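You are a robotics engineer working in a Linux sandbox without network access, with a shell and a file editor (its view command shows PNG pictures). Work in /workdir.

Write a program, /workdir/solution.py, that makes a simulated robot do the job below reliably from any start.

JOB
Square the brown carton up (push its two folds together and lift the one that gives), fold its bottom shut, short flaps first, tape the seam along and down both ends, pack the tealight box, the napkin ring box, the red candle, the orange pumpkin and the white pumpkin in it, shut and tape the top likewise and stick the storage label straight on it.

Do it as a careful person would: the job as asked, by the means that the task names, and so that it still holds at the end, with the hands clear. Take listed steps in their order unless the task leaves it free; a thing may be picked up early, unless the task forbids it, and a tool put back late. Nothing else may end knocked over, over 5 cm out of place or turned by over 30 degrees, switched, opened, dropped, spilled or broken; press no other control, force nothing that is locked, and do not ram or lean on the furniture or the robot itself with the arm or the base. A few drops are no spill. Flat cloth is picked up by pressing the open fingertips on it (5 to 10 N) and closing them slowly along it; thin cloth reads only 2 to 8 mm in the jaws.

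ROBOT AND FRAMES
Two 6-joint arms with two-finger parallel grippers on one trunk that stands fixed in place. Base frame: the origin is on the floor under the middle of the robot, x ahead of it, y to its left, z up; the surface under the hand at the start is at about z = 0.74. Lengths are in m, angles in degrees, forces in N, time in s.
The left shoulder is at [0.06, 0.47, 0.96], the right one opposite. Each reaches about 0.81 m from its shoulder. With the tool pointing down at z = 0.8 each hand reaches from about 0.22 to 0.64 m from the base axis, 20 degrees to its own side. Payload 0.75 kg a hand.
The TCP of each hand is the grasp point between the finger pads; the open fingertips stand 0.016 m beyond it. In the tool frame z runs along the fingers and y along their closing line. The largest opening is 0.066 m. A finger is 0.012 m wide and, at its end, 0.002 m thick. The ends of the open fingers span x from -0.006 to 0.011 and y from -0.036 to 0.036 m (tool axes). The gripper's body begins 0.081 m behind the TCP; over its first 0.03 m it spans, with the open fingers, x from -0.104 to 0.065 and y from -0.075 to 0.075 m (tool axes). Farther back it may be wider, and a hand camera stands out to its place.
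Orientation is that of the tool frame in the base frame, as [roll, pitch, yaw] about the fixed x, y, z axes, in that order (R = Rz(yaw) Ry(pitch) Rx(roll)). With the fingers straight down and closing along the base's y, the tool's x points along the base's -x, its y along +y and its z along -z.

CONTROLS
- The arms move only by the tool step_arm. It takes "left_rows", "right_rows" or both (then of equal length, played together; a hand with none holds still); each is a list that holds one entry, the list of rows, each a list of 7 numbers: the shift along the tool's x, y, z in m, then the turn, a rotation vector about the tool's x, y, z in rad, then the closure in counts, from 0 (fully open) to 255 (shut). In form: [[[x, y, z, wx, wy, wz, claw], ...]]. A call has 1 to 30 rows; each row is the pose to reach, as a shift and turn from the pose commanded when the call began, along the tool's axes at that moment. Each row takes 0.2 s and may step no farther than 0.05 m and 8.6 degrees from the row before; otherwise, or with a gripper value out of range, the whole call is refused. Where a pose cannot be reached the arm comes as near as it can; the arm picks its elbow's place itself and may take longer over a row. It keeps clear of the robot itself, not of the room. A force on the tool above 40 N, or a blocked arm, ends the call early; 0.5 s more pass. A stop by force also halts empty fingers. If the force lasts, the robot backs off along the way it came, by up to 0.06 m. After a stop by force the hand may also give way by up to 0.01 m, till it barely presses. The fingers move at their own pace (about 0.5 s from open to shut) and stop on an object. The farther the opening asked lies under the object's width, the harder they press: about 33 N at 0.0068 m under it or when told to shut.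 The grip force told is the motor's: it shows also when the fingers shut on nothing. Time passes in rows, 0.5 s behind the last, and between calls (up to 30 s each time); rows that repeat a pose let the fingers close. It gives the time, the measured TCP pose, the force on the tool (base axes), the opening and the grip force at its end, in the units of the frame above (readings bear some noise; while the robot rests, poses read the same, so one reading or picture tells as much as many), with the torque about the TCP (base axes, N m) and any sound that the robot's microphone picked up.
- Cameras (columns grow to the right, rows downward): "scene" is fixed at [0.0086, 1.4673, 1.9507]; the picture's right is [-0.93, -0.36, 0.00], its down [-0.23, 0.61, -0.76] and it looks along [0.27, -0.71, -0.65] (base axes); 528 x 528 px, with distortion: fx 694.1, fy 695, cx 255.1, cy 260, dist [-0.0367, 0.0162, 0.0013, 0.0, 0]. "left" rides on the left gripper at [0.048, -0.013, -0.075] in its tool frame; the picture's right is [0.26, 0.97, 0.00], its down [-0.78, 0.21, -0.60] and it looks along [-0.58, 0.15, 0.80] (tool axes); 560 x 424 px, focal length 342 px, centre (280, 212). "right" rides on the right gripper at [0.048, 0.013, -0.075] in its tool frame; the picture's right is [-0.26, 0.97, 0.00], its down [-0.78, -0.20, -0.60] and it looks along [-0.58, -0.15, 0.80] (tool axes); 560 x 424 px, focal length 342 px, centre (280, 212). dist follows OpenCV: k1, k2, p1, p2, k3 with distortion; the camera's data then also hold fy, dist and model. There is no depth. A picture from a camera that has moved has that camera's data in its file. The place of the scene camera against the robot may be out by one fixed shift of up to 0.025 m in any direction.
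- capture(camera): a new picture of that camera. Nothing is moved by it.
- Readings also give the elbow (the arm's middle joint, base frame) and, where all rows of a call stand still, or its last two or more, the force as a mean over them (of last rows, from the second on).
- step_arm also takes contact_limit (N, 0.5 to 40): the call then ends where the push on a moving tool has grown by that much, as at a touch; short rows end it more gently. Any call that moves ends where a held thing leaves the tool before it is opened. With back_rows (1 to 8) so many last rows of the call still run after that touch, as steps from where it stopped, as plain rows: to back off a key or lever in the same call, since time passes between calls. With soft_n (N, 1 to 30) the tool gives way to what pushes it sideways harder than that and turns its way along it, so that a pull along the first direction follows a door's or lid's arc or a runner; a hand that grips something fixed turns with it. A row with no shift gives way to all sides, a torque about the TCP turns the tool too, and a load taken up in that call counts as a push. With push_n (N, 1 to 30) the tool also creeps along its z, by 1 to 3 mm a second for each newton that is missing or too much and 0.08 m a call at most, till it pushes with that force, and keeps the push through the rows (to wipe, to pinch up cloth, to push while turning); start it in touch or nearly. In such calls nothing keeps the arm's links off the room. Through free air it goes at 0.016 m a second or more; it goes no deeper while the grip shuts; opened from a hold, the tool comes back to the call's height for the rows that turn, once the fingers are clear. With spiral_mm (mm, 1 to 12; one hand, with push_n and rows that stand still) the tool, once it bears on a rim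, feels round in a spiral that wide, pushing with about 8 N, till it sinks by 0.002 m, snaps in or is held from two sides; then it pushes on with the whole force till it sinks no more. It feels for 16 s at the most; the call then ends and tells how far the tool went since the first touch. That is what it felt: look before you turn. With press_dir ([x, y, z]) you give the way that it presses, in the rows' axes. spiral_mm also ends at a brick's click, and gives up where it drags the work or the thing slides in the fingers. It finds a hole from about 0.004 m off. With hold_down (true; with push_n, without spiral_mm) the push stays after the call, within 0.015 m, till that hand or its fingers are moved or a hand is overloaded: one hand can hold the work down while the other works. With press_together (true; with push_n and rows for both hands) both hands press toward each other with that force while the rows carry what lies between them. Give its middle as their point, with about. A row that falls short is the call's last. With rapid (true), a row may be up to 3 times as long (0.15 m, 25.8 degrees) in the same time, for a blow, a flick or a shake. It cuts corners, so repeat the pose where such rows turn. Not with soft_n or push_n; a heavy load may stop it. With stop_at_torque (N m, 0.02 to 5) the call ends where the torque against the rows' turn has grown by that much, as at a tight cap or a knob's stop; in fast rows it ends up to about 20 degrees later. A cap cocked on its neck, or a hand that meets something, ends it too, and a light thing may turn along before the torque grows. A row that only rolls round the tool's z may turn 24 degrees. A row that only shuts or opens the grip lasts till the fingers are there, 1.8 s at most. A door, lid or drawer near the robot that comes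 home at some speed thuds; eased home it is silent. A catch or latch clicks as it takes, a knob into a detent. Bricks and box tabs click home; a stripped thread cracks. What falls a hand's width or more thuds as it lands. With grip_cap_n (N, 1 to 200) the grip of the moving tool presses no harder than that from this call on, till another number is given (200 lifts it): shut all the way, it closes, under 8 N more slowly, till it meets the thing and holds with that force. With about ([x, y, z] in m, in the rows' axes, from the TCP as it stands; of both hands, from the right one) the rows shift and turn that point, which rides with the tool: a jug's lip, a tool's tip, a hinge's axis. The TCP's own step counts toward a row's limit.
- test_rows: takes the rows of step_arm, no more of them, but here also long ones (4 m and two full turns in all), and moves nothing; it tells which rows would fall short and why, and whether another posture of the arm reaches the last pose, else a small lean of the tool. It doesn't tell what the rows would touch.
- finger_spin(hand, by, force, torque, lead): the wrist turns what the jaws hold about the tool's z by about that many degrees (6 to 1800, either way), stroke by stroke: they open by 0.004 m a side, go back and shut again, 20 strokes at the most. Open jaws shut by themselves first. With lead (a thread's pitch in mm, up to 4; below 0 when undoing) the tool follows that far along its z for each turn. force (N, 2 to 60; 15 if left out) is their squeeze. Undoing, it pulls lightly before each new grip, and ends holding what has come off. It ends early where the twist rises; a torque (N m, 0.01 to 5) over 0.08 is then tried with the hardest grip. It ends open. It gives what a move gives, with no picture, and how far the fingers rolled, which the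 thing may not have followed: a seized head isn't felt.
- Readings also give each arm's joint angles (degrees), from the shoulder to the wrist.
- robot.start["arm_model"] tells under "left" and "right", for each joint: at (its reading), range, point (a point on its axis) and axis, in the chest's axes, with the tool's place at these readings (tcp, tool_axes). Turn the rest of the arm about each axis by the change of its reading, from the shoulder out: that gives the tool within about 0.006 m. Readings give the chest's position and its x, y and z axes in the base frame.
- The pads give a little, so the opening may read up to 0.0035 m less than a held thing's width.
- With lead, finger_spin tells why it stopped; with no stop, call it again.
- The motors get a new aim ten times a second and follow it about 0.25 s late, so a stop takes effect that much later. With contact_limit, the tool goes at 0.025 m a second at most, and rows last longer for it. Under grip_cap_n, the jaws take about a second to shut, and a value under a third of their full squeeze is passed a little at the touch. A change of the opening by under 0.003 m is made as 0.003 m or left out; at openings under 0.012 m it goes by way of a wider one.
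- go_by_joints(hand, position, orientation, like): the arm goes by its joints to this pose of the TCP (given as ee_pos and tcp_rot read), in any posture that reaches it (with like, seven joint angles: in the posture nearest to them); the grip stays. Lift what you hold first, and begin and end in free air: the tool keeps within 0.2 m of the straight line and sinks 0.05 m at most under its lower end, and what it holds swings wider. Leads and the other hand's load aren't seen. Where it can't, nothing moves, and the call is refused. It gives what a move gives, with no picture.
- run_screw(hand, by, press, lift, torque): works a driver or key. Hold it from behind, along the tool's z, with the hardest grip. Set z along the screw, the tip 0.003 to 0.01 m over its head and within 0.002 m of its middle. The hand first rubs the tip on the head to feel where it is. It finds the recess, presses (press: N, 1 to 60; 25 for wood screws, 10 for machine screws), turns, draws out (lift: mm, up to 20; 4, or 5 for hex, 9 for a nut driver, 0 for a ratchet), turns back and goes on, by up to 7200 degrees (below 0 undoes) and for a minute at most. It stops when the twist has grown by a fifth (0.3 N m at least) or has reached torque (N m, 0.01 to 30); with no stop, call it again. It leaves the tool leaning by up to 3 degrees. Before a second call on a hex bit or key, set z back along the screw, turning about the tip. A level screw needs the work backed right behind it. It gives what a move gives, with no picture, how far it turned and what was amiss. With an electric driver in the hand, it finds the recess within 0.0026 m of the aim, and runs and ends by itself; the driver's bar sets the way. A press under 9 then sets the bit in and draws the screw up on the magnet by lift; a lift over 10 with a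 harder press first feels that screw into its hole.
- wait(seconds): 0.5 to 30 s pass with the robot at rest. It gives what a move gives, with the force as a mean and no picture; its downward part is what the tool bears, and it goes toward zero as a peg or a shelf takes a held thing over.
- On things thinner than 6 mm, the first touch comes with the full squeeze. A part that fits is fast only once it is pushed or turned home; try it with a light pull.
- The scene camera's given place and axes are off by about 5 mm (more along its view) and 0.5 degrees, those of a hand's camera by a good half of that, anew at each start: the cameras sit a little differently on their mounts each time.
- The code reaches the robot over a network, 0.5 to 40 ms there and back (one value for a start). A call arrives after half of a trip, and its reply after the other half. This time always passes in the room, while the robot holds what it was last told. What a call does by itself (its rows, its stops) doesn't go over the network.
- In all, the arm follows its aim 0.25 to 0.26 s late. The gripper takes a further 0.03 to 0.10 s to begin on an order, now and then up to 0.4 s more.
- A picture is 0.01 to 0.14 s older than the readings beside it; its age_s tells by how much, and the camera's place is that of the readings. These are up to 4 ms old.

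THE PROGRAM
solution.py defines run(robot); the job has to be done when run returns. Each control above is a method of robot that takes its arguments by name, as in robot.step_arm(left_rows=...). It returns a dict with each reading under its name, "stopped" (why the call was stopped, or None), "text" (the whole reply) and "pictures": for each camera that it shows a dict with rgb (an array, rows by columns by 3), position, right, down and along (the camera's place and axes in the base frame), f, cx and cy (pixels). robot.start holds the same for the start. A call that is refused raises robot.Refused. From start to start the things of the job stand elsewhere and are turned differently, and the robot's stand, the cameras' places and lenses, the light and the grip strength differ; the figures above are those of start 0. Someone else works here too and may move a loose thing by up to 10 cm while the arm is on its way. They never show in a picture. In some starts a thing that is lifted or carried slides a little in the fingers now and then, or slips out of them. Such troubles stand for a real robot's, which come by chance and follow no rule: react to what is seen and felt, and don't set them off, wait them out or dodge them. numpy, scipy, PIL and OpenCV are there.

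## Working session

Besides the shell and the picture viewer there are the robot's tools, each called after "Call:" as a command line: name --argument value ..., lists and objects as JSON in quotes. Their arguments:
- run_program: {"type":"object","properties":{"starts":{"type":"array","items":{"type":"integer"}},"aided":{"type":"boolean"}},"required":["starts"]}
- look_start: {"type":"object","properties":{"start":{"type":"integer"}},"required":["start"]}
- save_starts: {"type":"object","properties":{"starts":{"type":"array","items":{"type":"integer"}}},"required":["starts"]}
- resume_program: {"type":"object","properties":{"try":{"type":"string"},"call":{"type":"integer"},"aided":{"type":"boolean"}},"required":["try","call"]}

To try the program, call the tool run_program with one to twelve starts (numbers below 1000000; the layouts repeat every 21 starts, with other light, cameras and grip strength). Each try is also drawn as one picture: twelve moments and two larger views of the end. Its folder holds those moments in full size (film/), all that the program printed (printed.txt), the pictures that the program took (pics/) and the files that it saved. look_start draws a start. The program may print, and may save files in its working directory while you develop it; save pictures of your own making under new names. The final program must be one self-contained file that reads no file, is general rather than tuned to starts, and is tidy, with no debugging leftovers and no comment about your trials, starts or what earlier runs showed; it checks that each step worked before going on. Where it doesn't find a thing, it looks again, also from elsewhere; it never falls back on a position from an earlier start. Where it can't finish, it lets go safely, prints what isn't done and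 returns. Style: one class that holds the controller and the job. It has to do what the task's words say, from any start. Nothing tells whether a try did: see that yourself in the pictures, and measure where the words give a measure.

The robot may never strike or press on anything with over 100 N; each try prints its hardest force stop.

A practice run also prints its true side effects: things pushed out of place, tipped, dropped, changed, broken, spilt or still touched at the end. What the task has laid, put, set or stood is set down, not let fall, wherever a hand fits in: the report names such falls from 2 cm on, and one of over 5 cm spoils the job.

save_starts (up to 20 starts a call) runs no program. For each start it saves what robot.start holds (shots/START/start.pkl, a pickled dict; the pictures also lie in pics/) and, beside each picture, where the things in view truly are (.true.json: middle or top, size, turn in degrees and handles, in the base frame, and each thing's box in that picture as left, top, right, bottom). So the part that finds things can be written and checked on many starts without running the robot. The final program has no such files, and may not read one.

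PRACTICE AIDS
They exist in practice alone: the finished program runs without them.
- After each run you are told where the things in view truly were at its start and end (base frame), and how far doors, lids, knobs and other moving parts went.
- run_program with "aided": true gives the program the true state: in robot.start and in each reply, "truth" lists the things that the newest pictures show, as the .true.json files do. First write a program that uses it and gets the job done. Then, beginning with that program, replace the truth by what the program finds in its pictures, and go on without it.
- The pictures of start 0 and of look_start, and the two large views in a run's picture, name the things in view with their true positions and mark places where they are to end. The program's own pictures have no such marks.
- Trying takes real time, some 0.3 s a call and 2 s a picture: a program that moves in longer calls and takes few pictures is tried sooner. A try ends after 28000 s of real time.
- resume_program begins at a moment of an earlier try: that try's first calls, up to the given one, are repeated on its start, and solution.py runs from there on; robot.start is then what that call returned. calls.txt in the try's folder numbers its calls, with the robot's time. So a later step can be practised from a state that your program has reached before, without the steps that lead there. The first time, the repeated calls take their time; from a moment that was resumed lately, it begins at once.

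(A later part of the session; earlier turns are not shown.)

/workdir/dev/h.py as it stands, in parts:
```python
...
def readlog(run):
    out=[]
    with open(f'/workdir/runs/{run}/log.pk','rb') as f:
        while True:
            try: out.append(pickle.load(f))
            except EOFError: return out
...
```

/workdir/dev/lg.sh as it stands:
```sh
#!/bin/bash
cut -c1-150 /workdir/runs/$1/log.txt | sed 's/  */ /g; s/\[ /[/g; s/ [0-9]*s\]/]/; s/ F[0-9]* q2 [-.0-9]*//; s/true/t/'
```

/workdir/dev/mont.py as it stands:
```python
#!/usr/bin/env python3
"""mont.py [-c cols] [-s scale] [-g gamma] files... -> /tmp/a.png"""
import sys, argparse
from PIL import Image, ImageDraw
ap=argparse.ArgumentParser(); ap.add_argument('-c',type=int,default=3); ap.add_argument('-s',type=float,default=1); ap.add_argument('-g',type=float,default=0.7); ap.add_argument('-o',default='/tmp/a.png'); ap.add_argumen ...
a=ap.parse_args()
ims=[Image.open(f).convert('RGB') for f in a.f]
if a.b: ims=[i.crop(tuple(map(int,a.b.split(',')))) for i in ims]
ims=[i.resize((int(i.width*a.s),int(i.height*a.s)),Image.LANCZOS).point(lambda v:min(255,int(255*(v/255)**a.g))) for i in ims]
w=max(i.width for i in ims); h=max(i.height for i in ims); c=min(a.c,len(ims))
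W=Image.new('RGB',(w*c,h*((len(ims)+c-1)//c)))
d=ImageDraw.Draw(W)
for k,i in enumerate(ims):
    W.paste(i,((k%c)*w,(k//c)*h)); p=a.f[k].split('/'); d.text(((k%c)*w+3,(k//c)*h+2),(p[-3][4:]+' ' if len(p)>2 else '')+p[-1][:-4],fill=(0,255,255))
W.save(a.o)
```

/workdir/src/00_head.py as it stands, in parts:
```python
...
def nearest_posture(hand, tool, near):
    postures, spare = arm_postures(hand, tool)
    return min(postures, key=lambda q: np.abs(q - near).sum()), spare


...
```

View /tmp/a.png

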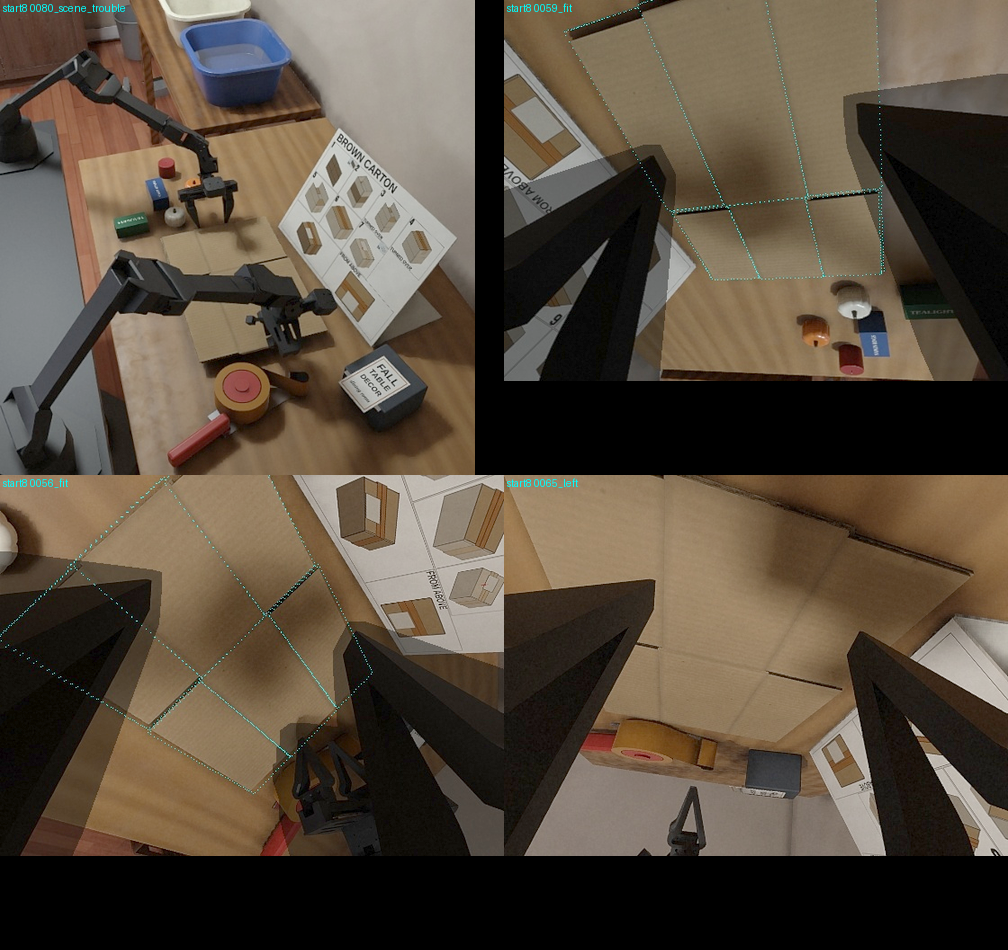

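```bash
cd /workdir && cat > /tmp/q.py <<'E'
import sys; sys.path.insert(0,'/workdir/dev')
from h import *
for r in readlog('086_start16'):
    l=r['left']
    if 55<=l[0]<=58 or 77<=l[0]<=112 and l[0] not in (81,82,83,84,85,86,87,99,100,101,102,105,106,108,109): print(l[0],np.degrees(l[3]).round(1),np.degrees(l[3]-l[4]).round(1),l[6].round(),l[7].round(1))
E
python3 /tmp/q.py | sed 's/  */ /g; s/\. / /g'; dev/lg.sh 086_start16 | sed -n '/STEP clear_way/,/STEP square/p' | cut -c1-200;  python3 dev/mont.py -c 2 -s 1 -b 0,60,400,400 runs/086_start16/v/01[16]*_scene_trouble.jpg
```

```text
55 [ 34.9 40.3 99 -89.5 15.2 136.1] [ 0.4 -0.4 -0.2 1.7 -0.1 -1.8] [-0 -3 14.] [ 0 0 -0.1]
56 [ 34.9 40.4 98.9 -88.3 15.3 134.7] [ 0.4 -0.3 -0.3 2.9 0 -3.2] [-0 2 0.] [-0.1 0 -0.2]
57 [ 33.5 40.5 99 -87.4 15.2 134.5] [-1.4 0.1 0.1 0.9 -0.1 -0.2] [0 0 1.] [ 0.2 -0.1 0.1]
58 [ 33.5 40.5 99 -87.4 15.2 134.5] [-1.4 0.1 0.1 0.9 -0.1 -0.2] [ 0 -1 1.] [ 0.1 -0.1 0.1]
79 [ 7 18.9 137.4 47.3 31.4 -128.1] [-0.4 -0.3 -0 -0.9 0.3 0 ] [0 1 3.] [-0.1 0.2 -0.1]
80 [ 7.2 19.3 137.5 47.8 31.1 -127.8] [-0.2 0.1 -0 -0.4 0 0.3] [-2 0 2.] [-0.1 0.1 -0 ]
88 [ 6.9 21.1 137.5 51.7 30.2 -131.7] [-0.5 -0.6 0.1 0.2 0.6 0.4] [-10 10 32.] [ 0.4 1.2 -0.4]
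89 [ 6.8 21.1 137.5 51.7 30.2 -131.7] [-0.6 -0.6 0.2 0.2 0.6 0.4] [-11 10 32.] [ 0.4 1.2 -0.4]
90 [ 7.1 20.9 137.6 51.6 30.1 -131.7] [-0.3 0.4 0.2 1.7 -0.2 -1.5] [ 4 1 -2.] [-0.1 0.1 -0.2]
91 [ 7.8 20.8 137.6 51.5 29.6 -130.2] [-1.9 0.2 0.5 0.6 -0.1 -1.3] [-8 11 15.] [ 0.1 0.4 -0.2]
92 [ 8.5 21 137.2 52.2 29.6 -130.7] [-1.1 -0.7 0.2 -0.2 0.4 -0.1] [ 3 -4 1.] [ 0 -0.1 0.2]
93 [ 8.2 21 137.4 53.4 29.6 -131.9] [-0.3 -0 0.2 1.2 -0 -1.2] [-1 3 8.] [ 0 0.5 -0.3]
94 [ 8.2 21 137.4 53.4 29.6 -131.9] [-0.3 -0 0.2 1.2 -0 -1.2] [-2 4 8.] [-0 0.4 -0.2]
95 [ 9 21.1 137 53.5 29.2 -130.8] [-0.6 -0.6 -0 1.1 0 -0.3] [-4 9 19.] [ 0.2 0.4 -0.1]
96 [ 9.3 21.2 137 53.4 29.1 -130.5] [-0.4 -0.6 -0 1 -0.1 0.1] [-1 10 16.] [ 0 0.5 -0.2]
97 [ 9.8 21.2 136.9 53.3 29.1 -129.9] [ 0.1 -0.5 -0.1 0.9 -0 0.7] [-1 8 12.] [ 0 0.6 -0.1]
98 [ 9.7 21.2 136.9 53.3 29.2 -129.9] [ 0 -0.5 -0.1 1 0.1 0.6] [-0 12 11.] [0.2 0.3 0 ]
103 [ 9.4 21.4 136.8 53.8 29.6 -130.5] [-0.3 -0.3 -0.2 1.4 0.4 0.1] [-3 14 22.] [ 0.2 1.1 -0.3]
104 [ 9.4 21.4 137 54.5 29.4 -131 ] [-17.7 17 8.8 8.6 -12.8 -33.1] [-3 9 19.] [ 0.3 0.7 -0.3]
107 [ 9.7 21.1 137.1 54.4 28.8 -130 ] [-6 -1.1 1.4 -0.2 1.1 -3.3] [-1 0 1.] [0.1 0.1 0 ]
110 [ 9.8 21.1 137.2 54.7 28.3 -129.8] [-5.8 -1.2 1.5 0.2 0.6 -3.1] [-3 1 4.] [0.1 0.1 0 ]
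111 [ 9.8 21.1 137.2 54.7 28.3 -129.7] [ 0 -0 0 -0 0 0.] [-2 1 6.] [ 0.1 0.2 -0.1]
112 [ 9.8 21.1 137.1 54.7 28.3 -129.7] [-0 -0 -0 -0.1 0 0.1] [-2 3 7.] [ 0 0.3 -0.2]
[39] STEP clear_way
[42] see tealight box m0.85 q0.87 [-2. -6. -2.] y-0
[42] plan left shift [(40, 60, 22)] 16
[42] plan left shift [(40, 60, 22), array([0.552 , 0.2 , 0.7563]), 0.002] 16
[46] see tealight box m0.00 q0.86 [-0. -5. -2.] y-1
[51] grasp tealight box 0.0469 7.9
[56] !! step_arm None ["left hand out of reach, approached as far as the arm can: row 1 (row 1: the arm can't take that pose from this posture; short 
[58] TROUBLE 1 clear_way a move fell short: out of reach @ clear_way:1940 shift_item:1930 release:1172 claw:610 play:531
[60] MARK trouble1
[67] MARK clear_way
[67] STEP square_up
```

View /tmp/a.png

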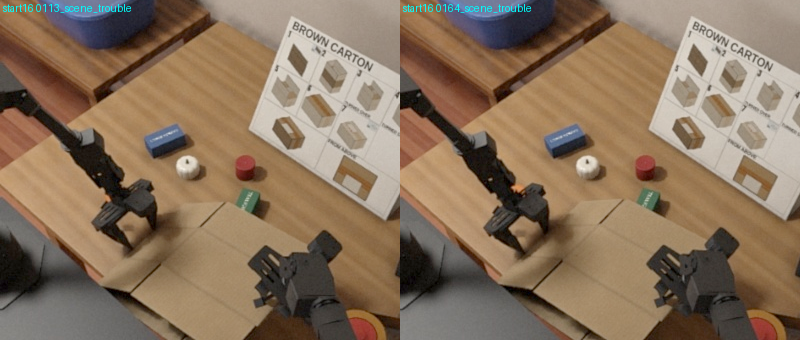

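```bash
cd /workdir && grep -h "out of reach," runs/086*/log.txt | cut -c1-420; cat > /tmp/q.py <<'E'
import sys; sys.path.insert(0,'/workdir/dev')
from h import *
for r in readlog('086_start16'):
    l=r['left']
    if 52<=l[0]<=56: print(l[0],np.degrees(nearest_posture('left',l[2],l[4])[0]).round(1),np.degrees(l[3]).round(1),np.degrees(l[4]).round(1))
E
python3 /tmp/q.py;  for s in 0 1 4; do echo == $s; dev/lg.sh 086_start$s | grep -A0 -E "\] tape |plan right (up|roll)|TROUBLE|gun fit|gun back|STEP seal" | cut -c1-90 | awk '/\] tape /{for(i=3;i<=NF;i++) if($i!="." && (!(i in m) || $i+0>m[i])) m[i]=$i+0; n++; if(n==4){s="tape"; for(i=3;i<=20;i++) s=s" "((i in m)?m[i]:"."); print $1,s; n=0; delete m}; next} {print substr($0,1,70)}' | head -24; done
```

```text
[56] !! step_arm None ["left hand out of reach, approached as far as the arm can: row 1 (row 1: the arm can't take that pose from this posture; short by 0.0 m and 4.0 degrees)"]
52 [ 34.6  40.6  98.6 -91.3  15.4 137.9] [ 35.2  40.4  98.7 -91.4  15.3 137.7] [ 34.5  40.7  99.2 -91.2  15.3 137.9]
53 [ 33.9  40.9  99.2 -91.1  15.2 138.1] [ 35.2  40.4  99.  -93.6  15.2 140.1] [ 34.5  40.7  99.2 -91.2  15.3 137.9]
54 [ 33.3  41.1  99.4 -89.5  15.3 137.1] [ 35.1  40.4  99.  -91.2  15.3 138.3] [ 34.5  40.7  99.2 -91.2  15.3 137.9]
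55 [ 32.8  41.4  99.6 -89.6  15.3 136.8] [ 34.9  40.3  99.  -89.5  15.2 136.1] [ 34.5  40.7  99.2 -91.2  15.3 137.9]
56 [ 32.8  41.4  99.6 -89.6  15.3 136.8] [ 34.9  40.4  98.9 -88.3  15.3 134.7] [ 34.5  40.7  99.2 -91.2  15.3 137.9]
== 0
[171] STEP seal
--
[192] gun fit q0.54 [-6. 3. -10.] [-0.1 -1.2 -0.7]
--
[198] plan right up [76] 50
[198] plan right roll [80, 0, 0] 43
--
[293] gun back (np.float64(0.003348381940615951), np.float64(0.6265948
--
[305] tape 45 39 41 56 54 50 46 69 68 70 70 72 8 68 69 79 76 76
[305] TROUBLE 1 seal the tape does not cover the seam and both ends @ 
--
[336] gun fit q0.58 [-4. -1. -5.] [0.4 -0.8 -0.5]
--
[342] plan right up [76] 50
[342] plan right roll [80, 0, 0] 49
--
[411] gun back (np.float64(0.0023240623332378375), np.float64(1.518378
--
[423] tape 48 45 48 53 52 52 56 58 57 59 58 57 64 52 19 . . .
--
[654] STEP seal2
--
[672] gun fit q0.53 [-4. 2. -8.] [0.3 -0.8 -0.6]
== 1
[182] STEP seal
--
[204] gun fit q0.55 [-3. 1. -3.] [0.2 -0.5 0.2]
--
[210] plan right up [76] 50
[210] plan right roll [80, 0, 0] 43
--
[314] gun back (np.float64(0.0035922647690301993), np.float64(1.858076
--
[326] tape 47 49 52 56 53 50 48 70 71 72 71 75 12 67 69 78 79 84
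[326] TROUBLE 1 seal the tape does not cover the seam and both ends @ 
--
[361] gun fit q0.53 [-8. -2. 1.] [-1.2 1. 0. ]
--
[367] plan right up [76] 50
[367] plan right roll [80, 0, 0] 43
--
[432] TROUBLE 2 seal the right hand cannot reach [0.388 -0.386 0.856] 
--
[460] gun back (np.float64(0.008206939426503019), np.float64(1.4975781
--
[472] tape 40 43 41 55 52 47 46 40 69 69 71 70 14 18 73 82 79 79
[472] TROUBLE 3 seal the tape does not cover the seam and both ends @ 
--
== 4
[176] STEP seal
--
[198] gun fit q0.55 [-5. 2. 1.] [1.9 0.5 -1.1]
--
[204] plan right up [76] 50
[204] plan right roll [80, 0, 0] 48
--
[302] gun back (np.float64(0.005750302502113954), np.float64(1.0797873
--
[314] tape 43 45 64 55 53 50 52 70 69 71 72 71 26 66 67 78 76 80
--
[573] STEP seal2
--
[591] gun fit q0.59 [-3. -3. 1.] [1.9 0.6 -0.3]
--
[597] plan right up [76] 37
[597] plan right roll [76, 10, 15] 21
--
[706] gun back (np.float64(0.005447907032680684), np.float64(1.0406940
--
[718] tape 52 52 50 54 52 51 50 45 69 70 71 71 25 67 67 76 75 2
[718] TROUBLE 1 seal2 the tape does not cover the seam and both ends @
--
[755] gun fit q0.56 [-4. -2. 3.] [1.6 0.2 -0.7]
```

```bash
cd /workdir && dev/lg.sh 086_start0 | awk -F'[][]' '$2>=270 && $2<=305' | grep -E "tape|rips" | cut -c1-120;  dev/lg.sh 086_start0 | grep rips | head -3; dev/lg.sh 086_start1 | grep rips | head -2; ls runs/086_start0/v | grep -E "^0(29|30).*(left|right).jpg"; python3 dev/mont.py -c 2 -s 0.9 -g 0.9 $(ls runs/086_start0/v/0{29[5-9],30[0-5]}_{left,right}.jpg 2>/dev/null)
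```

```text
[282] [-327 -394 154] t [-333 -393 156] sw [1 1] w21.6 ripsnap
[286] [52 -369 -108] t [45 -374 -109] sw [1 0] w21.6 ripsnap
[293] see tape gun m1.45 q0.67 [-0. -4. 3.] y-0
[305] tape . . . . . . . 69 68 70 70 72 . . . . . .
[305] tape . . . 56 54 50 46 39 33 25 15 7 3 0 0 . . .
[305] tape . . . . . . . . . . . . . 68 69 79 76 76
[305] tape 45 39 41 -14 -16 -15 -12 -10 -7 -2 1 4 8 14 24 . . .
[305] TROUBLE 1 seal the tape does not cover the seam and both ends @ seal:2080 check_tape:1770
[240] rips [-100. -83. -69. -45. -28.]
[267] rips [-10. -8. 14. 33. 50. 74. 92. 114.]
[282] [-327 -394 154] t [-333 -393 156] sw [1 1] w21.6 ripsnap
[259] rips [-100. -97. -88. -70. -44. -27. -9.]
[285] rips [-10. 9. 27. 49. 70. 88. 111.]
0293_right.jpg
0296_left.jpg
0299_right.jpg
0302_left.jpg
0305_right.jpg
```

View /tmp/a.png

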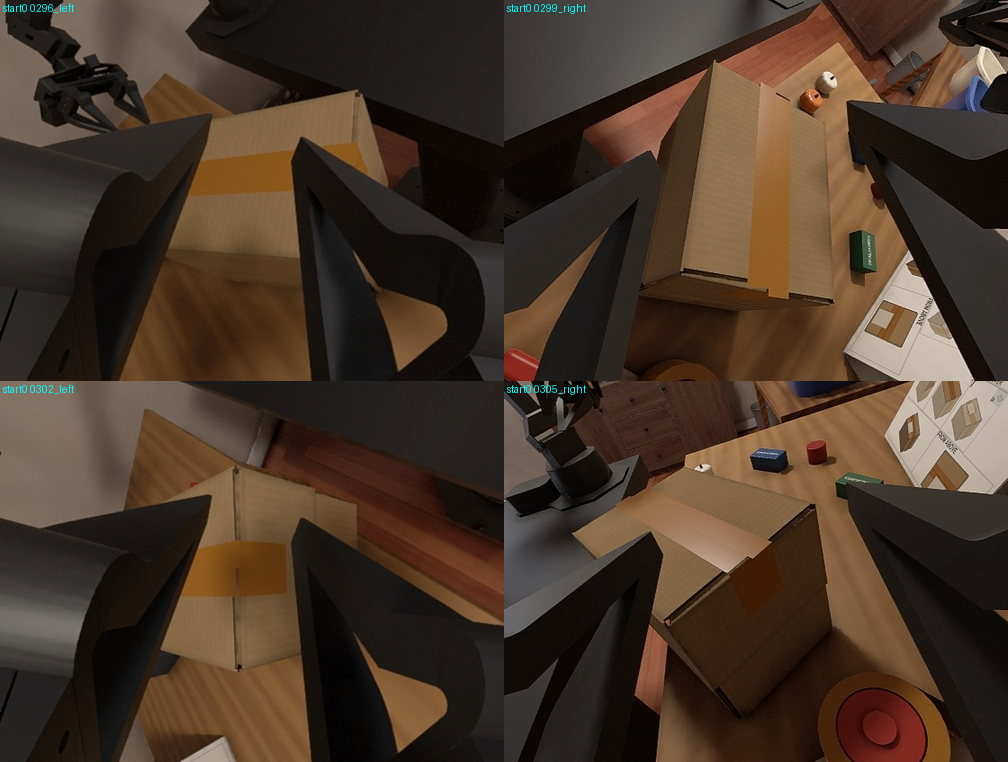

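```bash
cd /workdir && cat > dev/tp.sh <<'E'
#!/bin/bash
# tp.sh RUN_startK : tape summary
/workdir/dev/lg.sh $1 | grep -E "\] tape |plan right (up|roll)|TROUBLE" | awk '/\] tape /{for(i=3;i<=NF;i++) if($i!="." && (!(i in m) || $i+0>m[i])) m[i]=$i+0; n++; if(n==4){s="tape"; for(i=3;i<=20;i++) s=s" "((i in m)?m[i]:"."); print $1,s; n=0; delete m}; next} /plan/{printf "%s%s%s ",$5,$6,$7; next} {print substr($0,1,60)}'
E
chmod +x dev/tp.sh; for s in 0 1 4; do echo == $s; dev/tp.sh 086_start$s | tail -n +3 | grep -v "tape does"; done;  dev/lg.sh 086_start4 | awk -F'[][]' '$2>=672 && $2<=704' | cut -c1-90;  dev/lg.sh 086_start4 | awk -F'[][]' '$2>=820 && $2<=850' | cut -c1-90
```

```text
== 0
[76]50 [80,0,0] [423] tape 48 45 48 53 52 52 56 58 57 59 58 57 64 52 19 . . .
[76]48 [80,15,15] [798] tape 39 38 43 55 53 51 46 71 70 74 71 73 14 67 68 75 73 61
[76]48 [80,15,15] [839] TROUBLE 3 seal2 the carton is not where it was @ seal:
[76]49 [80,15,15] [944] tape 41 47 49 52 53 56 69 70 65 65 65 71 71 19 26 . . .
== 1
[76]50 [80,0,0] [432] TROUBLE 2 seal the right hand cannot reach [0.388 -0.3
[472] tape 40 43 41 55 52 47 46 40 69 69 71 70 14 18 73 82 79 79
[76]50 [80,0,0] [588] tape 39 47 40 57 49 52 56 57 56 56 56 60 58 26 . . . .
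[76]21 [80,20,15] [964] TROUBLE 4 seal2 a move fell short: stopped in row 17 (
[995] tape 32 44 34 57 53 53 49 46 37 68 72 70 68 16 68 80 80 8
[45]29 [80,15,15] [1126] tape 45 40 41 56 54 50 51 44 69 72 72 71 20 19 68 78 80 73
[45]28 [80,20,15] [1246] tape 31 31 38 48 49 65 65 71 70 62 62 62 25 29 . . . .
== 4
[76]31 [80,15,15] [867] tape 47 46 44 52 51 51 48 72 74 73 72 73 25 67 68 78 76 72
[76]32 [80,15,15] [988] tape 45 36 44 53 52 69 70 72 73 70 66 67 69 55 . . . .
[76]32 [80,15,15] [1107] tape 42 41 50 55 52 70 69 71 70 72 67 66 68 58 . . . .
[675] 2.0 [-11 134 32] t [-1 138 24] sw [2 -2] w22.1 rip
[678] 2.0 [-7 135 35] t [5 137 26] sw [3 -2] w22.4 
[679] 2.5 [-7 132 34] t [3 138 20] sw [2 -4] w22.7 
[680] 3.0 [-2 123 39] t [6 138 14] sw [3 -9] w23.5 
[683] 2.0 [-1 122 13] t [7 139 -12] sw [3 -9] w23.5 
[684] 2.5 [-1 122 14] t [9 137 -10] sw [3 -9] w23.5 
[685] 3.0 [-2 121 15] t [6 138 -10] sw [2 -9] w23.5 
[686] 3.5 [-1 115 9] t [7 139 -21] sw [3 -12] w24.0 
[687] 4.0 [1 110 8] t [7 138 -27] sw [3 -14] w24.3 
[688] 4.5 [3 106 10] t [8 139 -28] sw [3 -16] w24.6 
[691] off btf=90.2 ftf=90.3 ltf=90.0 lw=87.7 rtf=90.0 C(448 28 797 y-56 t90)
[692] tuck 87.2486 69.2122 29.0829 60 11.4461
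[693] !! step_arm None ['heard: snap']
[694] [-320 -407 258] t [-288 -424 226] sw [1 -17] w24.6 snap
[694] plan right lay [68, -15, 5] 19
[699] [-63 -408 -20] t [-70 -391 -41] sw [2 -8] w22.7 snap
[820] 0.3 [0 104 70] t [7 99 70] sw [1 1] w21.9 
[821] 0.3 [0 110 70] t [6 106 70] sw [0 0] w21.9 rip
[821] rips [-10. 15. 32. 50. 70. 92. 110.]
[825] 2.0 [-5 134 37] t [5 137 32] sw [2 0] w21.9 rip
[828] 2.0 [-5 134 28] t [8 138 19] sw [3 -2] w22.1 
[829] 2.5 [-5 132 30] t [8 137 19] sw [3 -2] w22.4 
[830] 3.0 [0 122 29] t [10 137 3] sw [3 -8] w23.5 rip
[833] 2.0 [-2 120 6] t [9 137 -19] sw [4 -9] w23.5 
[834] 2.5 [-1 121 13] t [9 138 -11] sw [3 -8] w23.5 
[835] 3.0 [-1 120 11] t [9 138 -13] sw [3 -9] w23.5 
[836] 3.5 [0 113 8] t [11 138 -23] sw [3 -12] w24.0 
[837] 4.0 [2 109 12] t [11 138 -23] sw [3 -14] w24.3 
[838] 4.5 [3 104 9] t [11 139 -31] sw [3 -16] w24.6 
[841] off btf=90.2 ftf=90.3 rw=87.7 C(453 21 797 y-57 t90)
[842] tuck 86.4538 69.2561 28.8179 60 11.5408
[843] !! step_arm None ['heard: snap']
[844] [-318 -400 256] t [-283 -417 223] sw [-2 -16] w24.0 snap
[844] plan right lay [68, -15, 5] 19
[848] [-63 -400 -21] t [-43 -345 -41] sw [20 0] w21.9 snap
```

```bash
cd /workdir && grep -h tuck runs/086_start[014]/log.txt | cut -c1-70; cat > /tmp/q.py <<'E'
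import sys; sys.path.insert(0,'/workdir/dev')
from h import *
for r in readlog('086_start1'):
    l=r['right']
    if 961<=l[0]<=976: print(l[0],np.degrees(l[3]).round().astype(int),np.degrees(l[4][1]).round(),l[6].round(),end=';')
E
python3 /tmp/q.py | sed 's/  */ /g'; echo; dev/lg.sh 086_start1 | awk -F'[][]' '$2>=940 && $2<=962' | cut -c1-70;  dev/lg.sh 086_start0 | awk -F'[][]' '$2>=760 && $2<=783' | cut -c1-70
for wp in .38,-.02,35 .37,-.05,38 .37,-.07,35 .36,-.06,44 .38,-.09,35 .40,-.08,42; do echo -n "$wp: "; WP=$wp STEPS='closed;seal' python3 dev/sim.py -v 13 | grep -E "plan right (up|roll)|tuck|FAIL|ARMS" | sed 's/plan right//' | tr '\n' ';'; echo; done
```

```text
[280 450s] tuck 91.3212 56.1645 30.4404 64 11.0249
[770 1331s] tuck 86.6683 65.1821 28.8894 64 11.0218
[1015 1812s] label stuck q0.92 [ 10. -40.   0.] tilt 0 y-1 fit [  3. -
[300 490s] tuck 94.2414 55.5694 31.4138 64 11.0268
[960 1668s] tuck 88.2372 69.1343 0.0 60 11.0821
[1100 1937s] tuck 88.4917 68.9594 0.0 60 11.0909
[286 456s] tuck 92.2853 61.0698 30.7618 64 11.0255
[692 1123s] tuck 87.2486 69.2122 29.0829 60 11.4461
[842 1393s] tuck 86.4538 69.2561 28.8179 60 11.5408
961 [ 14 69 24 85 -102 -165] 69.0 [16. 3. -8.];962 [ 0 69 65 85 -102 -128] 29.0 [-5. 0. -2.];963 [ 0 69 65 85 -102 -128] 29.0 [-7. 1. -0.];964 [ 0 69 65 85 -102 -128] 69.0 [ 1. -0. -6.];966 [ 0 69 65 85 -102 -128] 69.0 [ 1. -1. -5.];967 [ 0 69 65 85 -102 -128] 69.0 [ 2. 0. -6.];968 [ 0 69 65 85 -102 -128] 69.0 [ 1. -0. -5.];969 [ 0 69 65 85 -102 -128] 69.0 [ 1. -0. -6.];970 [ 0 62 70 85 -102 -130] 62.0 [ 9. 1. -10.];971 [ 0 62 70 85 -102 -130] 62.0 [ 9. 0. -11.];972 [ 29 13 95 80 -52 -92] 12.0 [ 8. 5. -5.];973 [ 42 -9 106 77 -30 -75] -9.0 [ 4. 5. -3.];974 [ -7 -16 110 -59 -34 -58] -16.0 [-5. 1. -6.];975 [ -22 23 104 -128 -102 -50] 23.0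 [-6. 3. -4.];976 [ -22 43 104 -129 -89 -65] 43.0 [-5. 1. -1.];
[942] 0.2 [0 104 69] t [0 104 70] sw [1 -1] w21.7 
[943] 0.2 [0 110 69] t [-1 108 70] sw [0 0] w21.7 rip
[943] rips [-10. 10. 31. 50. 68. 86. 110.]
[949] 2.0 [-2 138 32] t [-2 137 29] sw [1 0] w21.7 
[950] 2.5 [-2 138 31] t [-2 137 28] sw [1 -1] w21.7 rip
[953] 2.0 [-1 138 12] t [2 139 6] sw [2 -1] w21.8 
[954] 2.5 [-1 137 10] t [0 138 4] sw [2 -2] w21.8 
[955] 3.0 [0 132 11] t [1 137 0] sw [2 -4] w22.5 
[956] 3.5 [1 128 14] t [-1 140 -2] sw [1 -7] w22.9 
[959] off btf=90.2 ftf=90.3 ltf=90.0 rtf=90.0 rw=88.0 
[960] tuck 88.2372 69.1343 0.0 60 11.0821
[961] !! step_arm None ['heard: snap']
[962] !! step_arm stopped in row 17 (right hand): the force on the too
[762] 2.0 [-4 142 33] t [-5 139 35] sw [1 0] w21.6 
[763] 2.5 [-4 141 34] t [-4 138 33] sw [1 0] w21.6 rip
[766] 2.0 [-6 141 10] t [-6 139 11] sw [1 0] w21.6 rip
[769] off btf=90.2 ftf=90.3 ltf=90.0 lw=87.8 rtf=90.0 
[770] tuck 86.6683 65.1821 28.8894 64 11.0218
[771] !! step_arm None ['heard: snap']
[772] [-332 -403 236] t [-330 -413 238] sw [1 0] w21.6 ripsnap
[772] plan right lay [68, 0, 3] 2
[779] [52 -366 -18] t [52 -369 -18] sw [1 0] w21.6 ripsnap
.38,-.02,35:  up [76] 35; roll [76, 10, 15] 18;tuck 88.998 68.971 0.0 64 11.511;
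.37,-.05,38:  up [76] 24; roll [80, 15, 15] 18;ARMS 2;ARMS 2;tuck 91.255 55.759 91.255 64 10.964;
.37,-.07,35:  up [76] 17; roll [80, 15, 15] 17;ARMS 2;ARMS 2;tuck 90.513 55.148 90.513 64 10.964;
.36,-.06,44:  up [76] 19; roll [80, 15, 15] 19;ARMS 2;ARMS 2;tuck 93.914 46.274 93.914 20 10.92;
.38,-.09,35:  up [45] 23; roll [80, 15, 15] 18;ARMS 2;ARMS 2;tuck 89.503 50.542 89.503 20 10.92;
.40,-.08,42:  up [45] 14; roll [80, 15, 15] 14;ARMS 3;ARMS 3;
```

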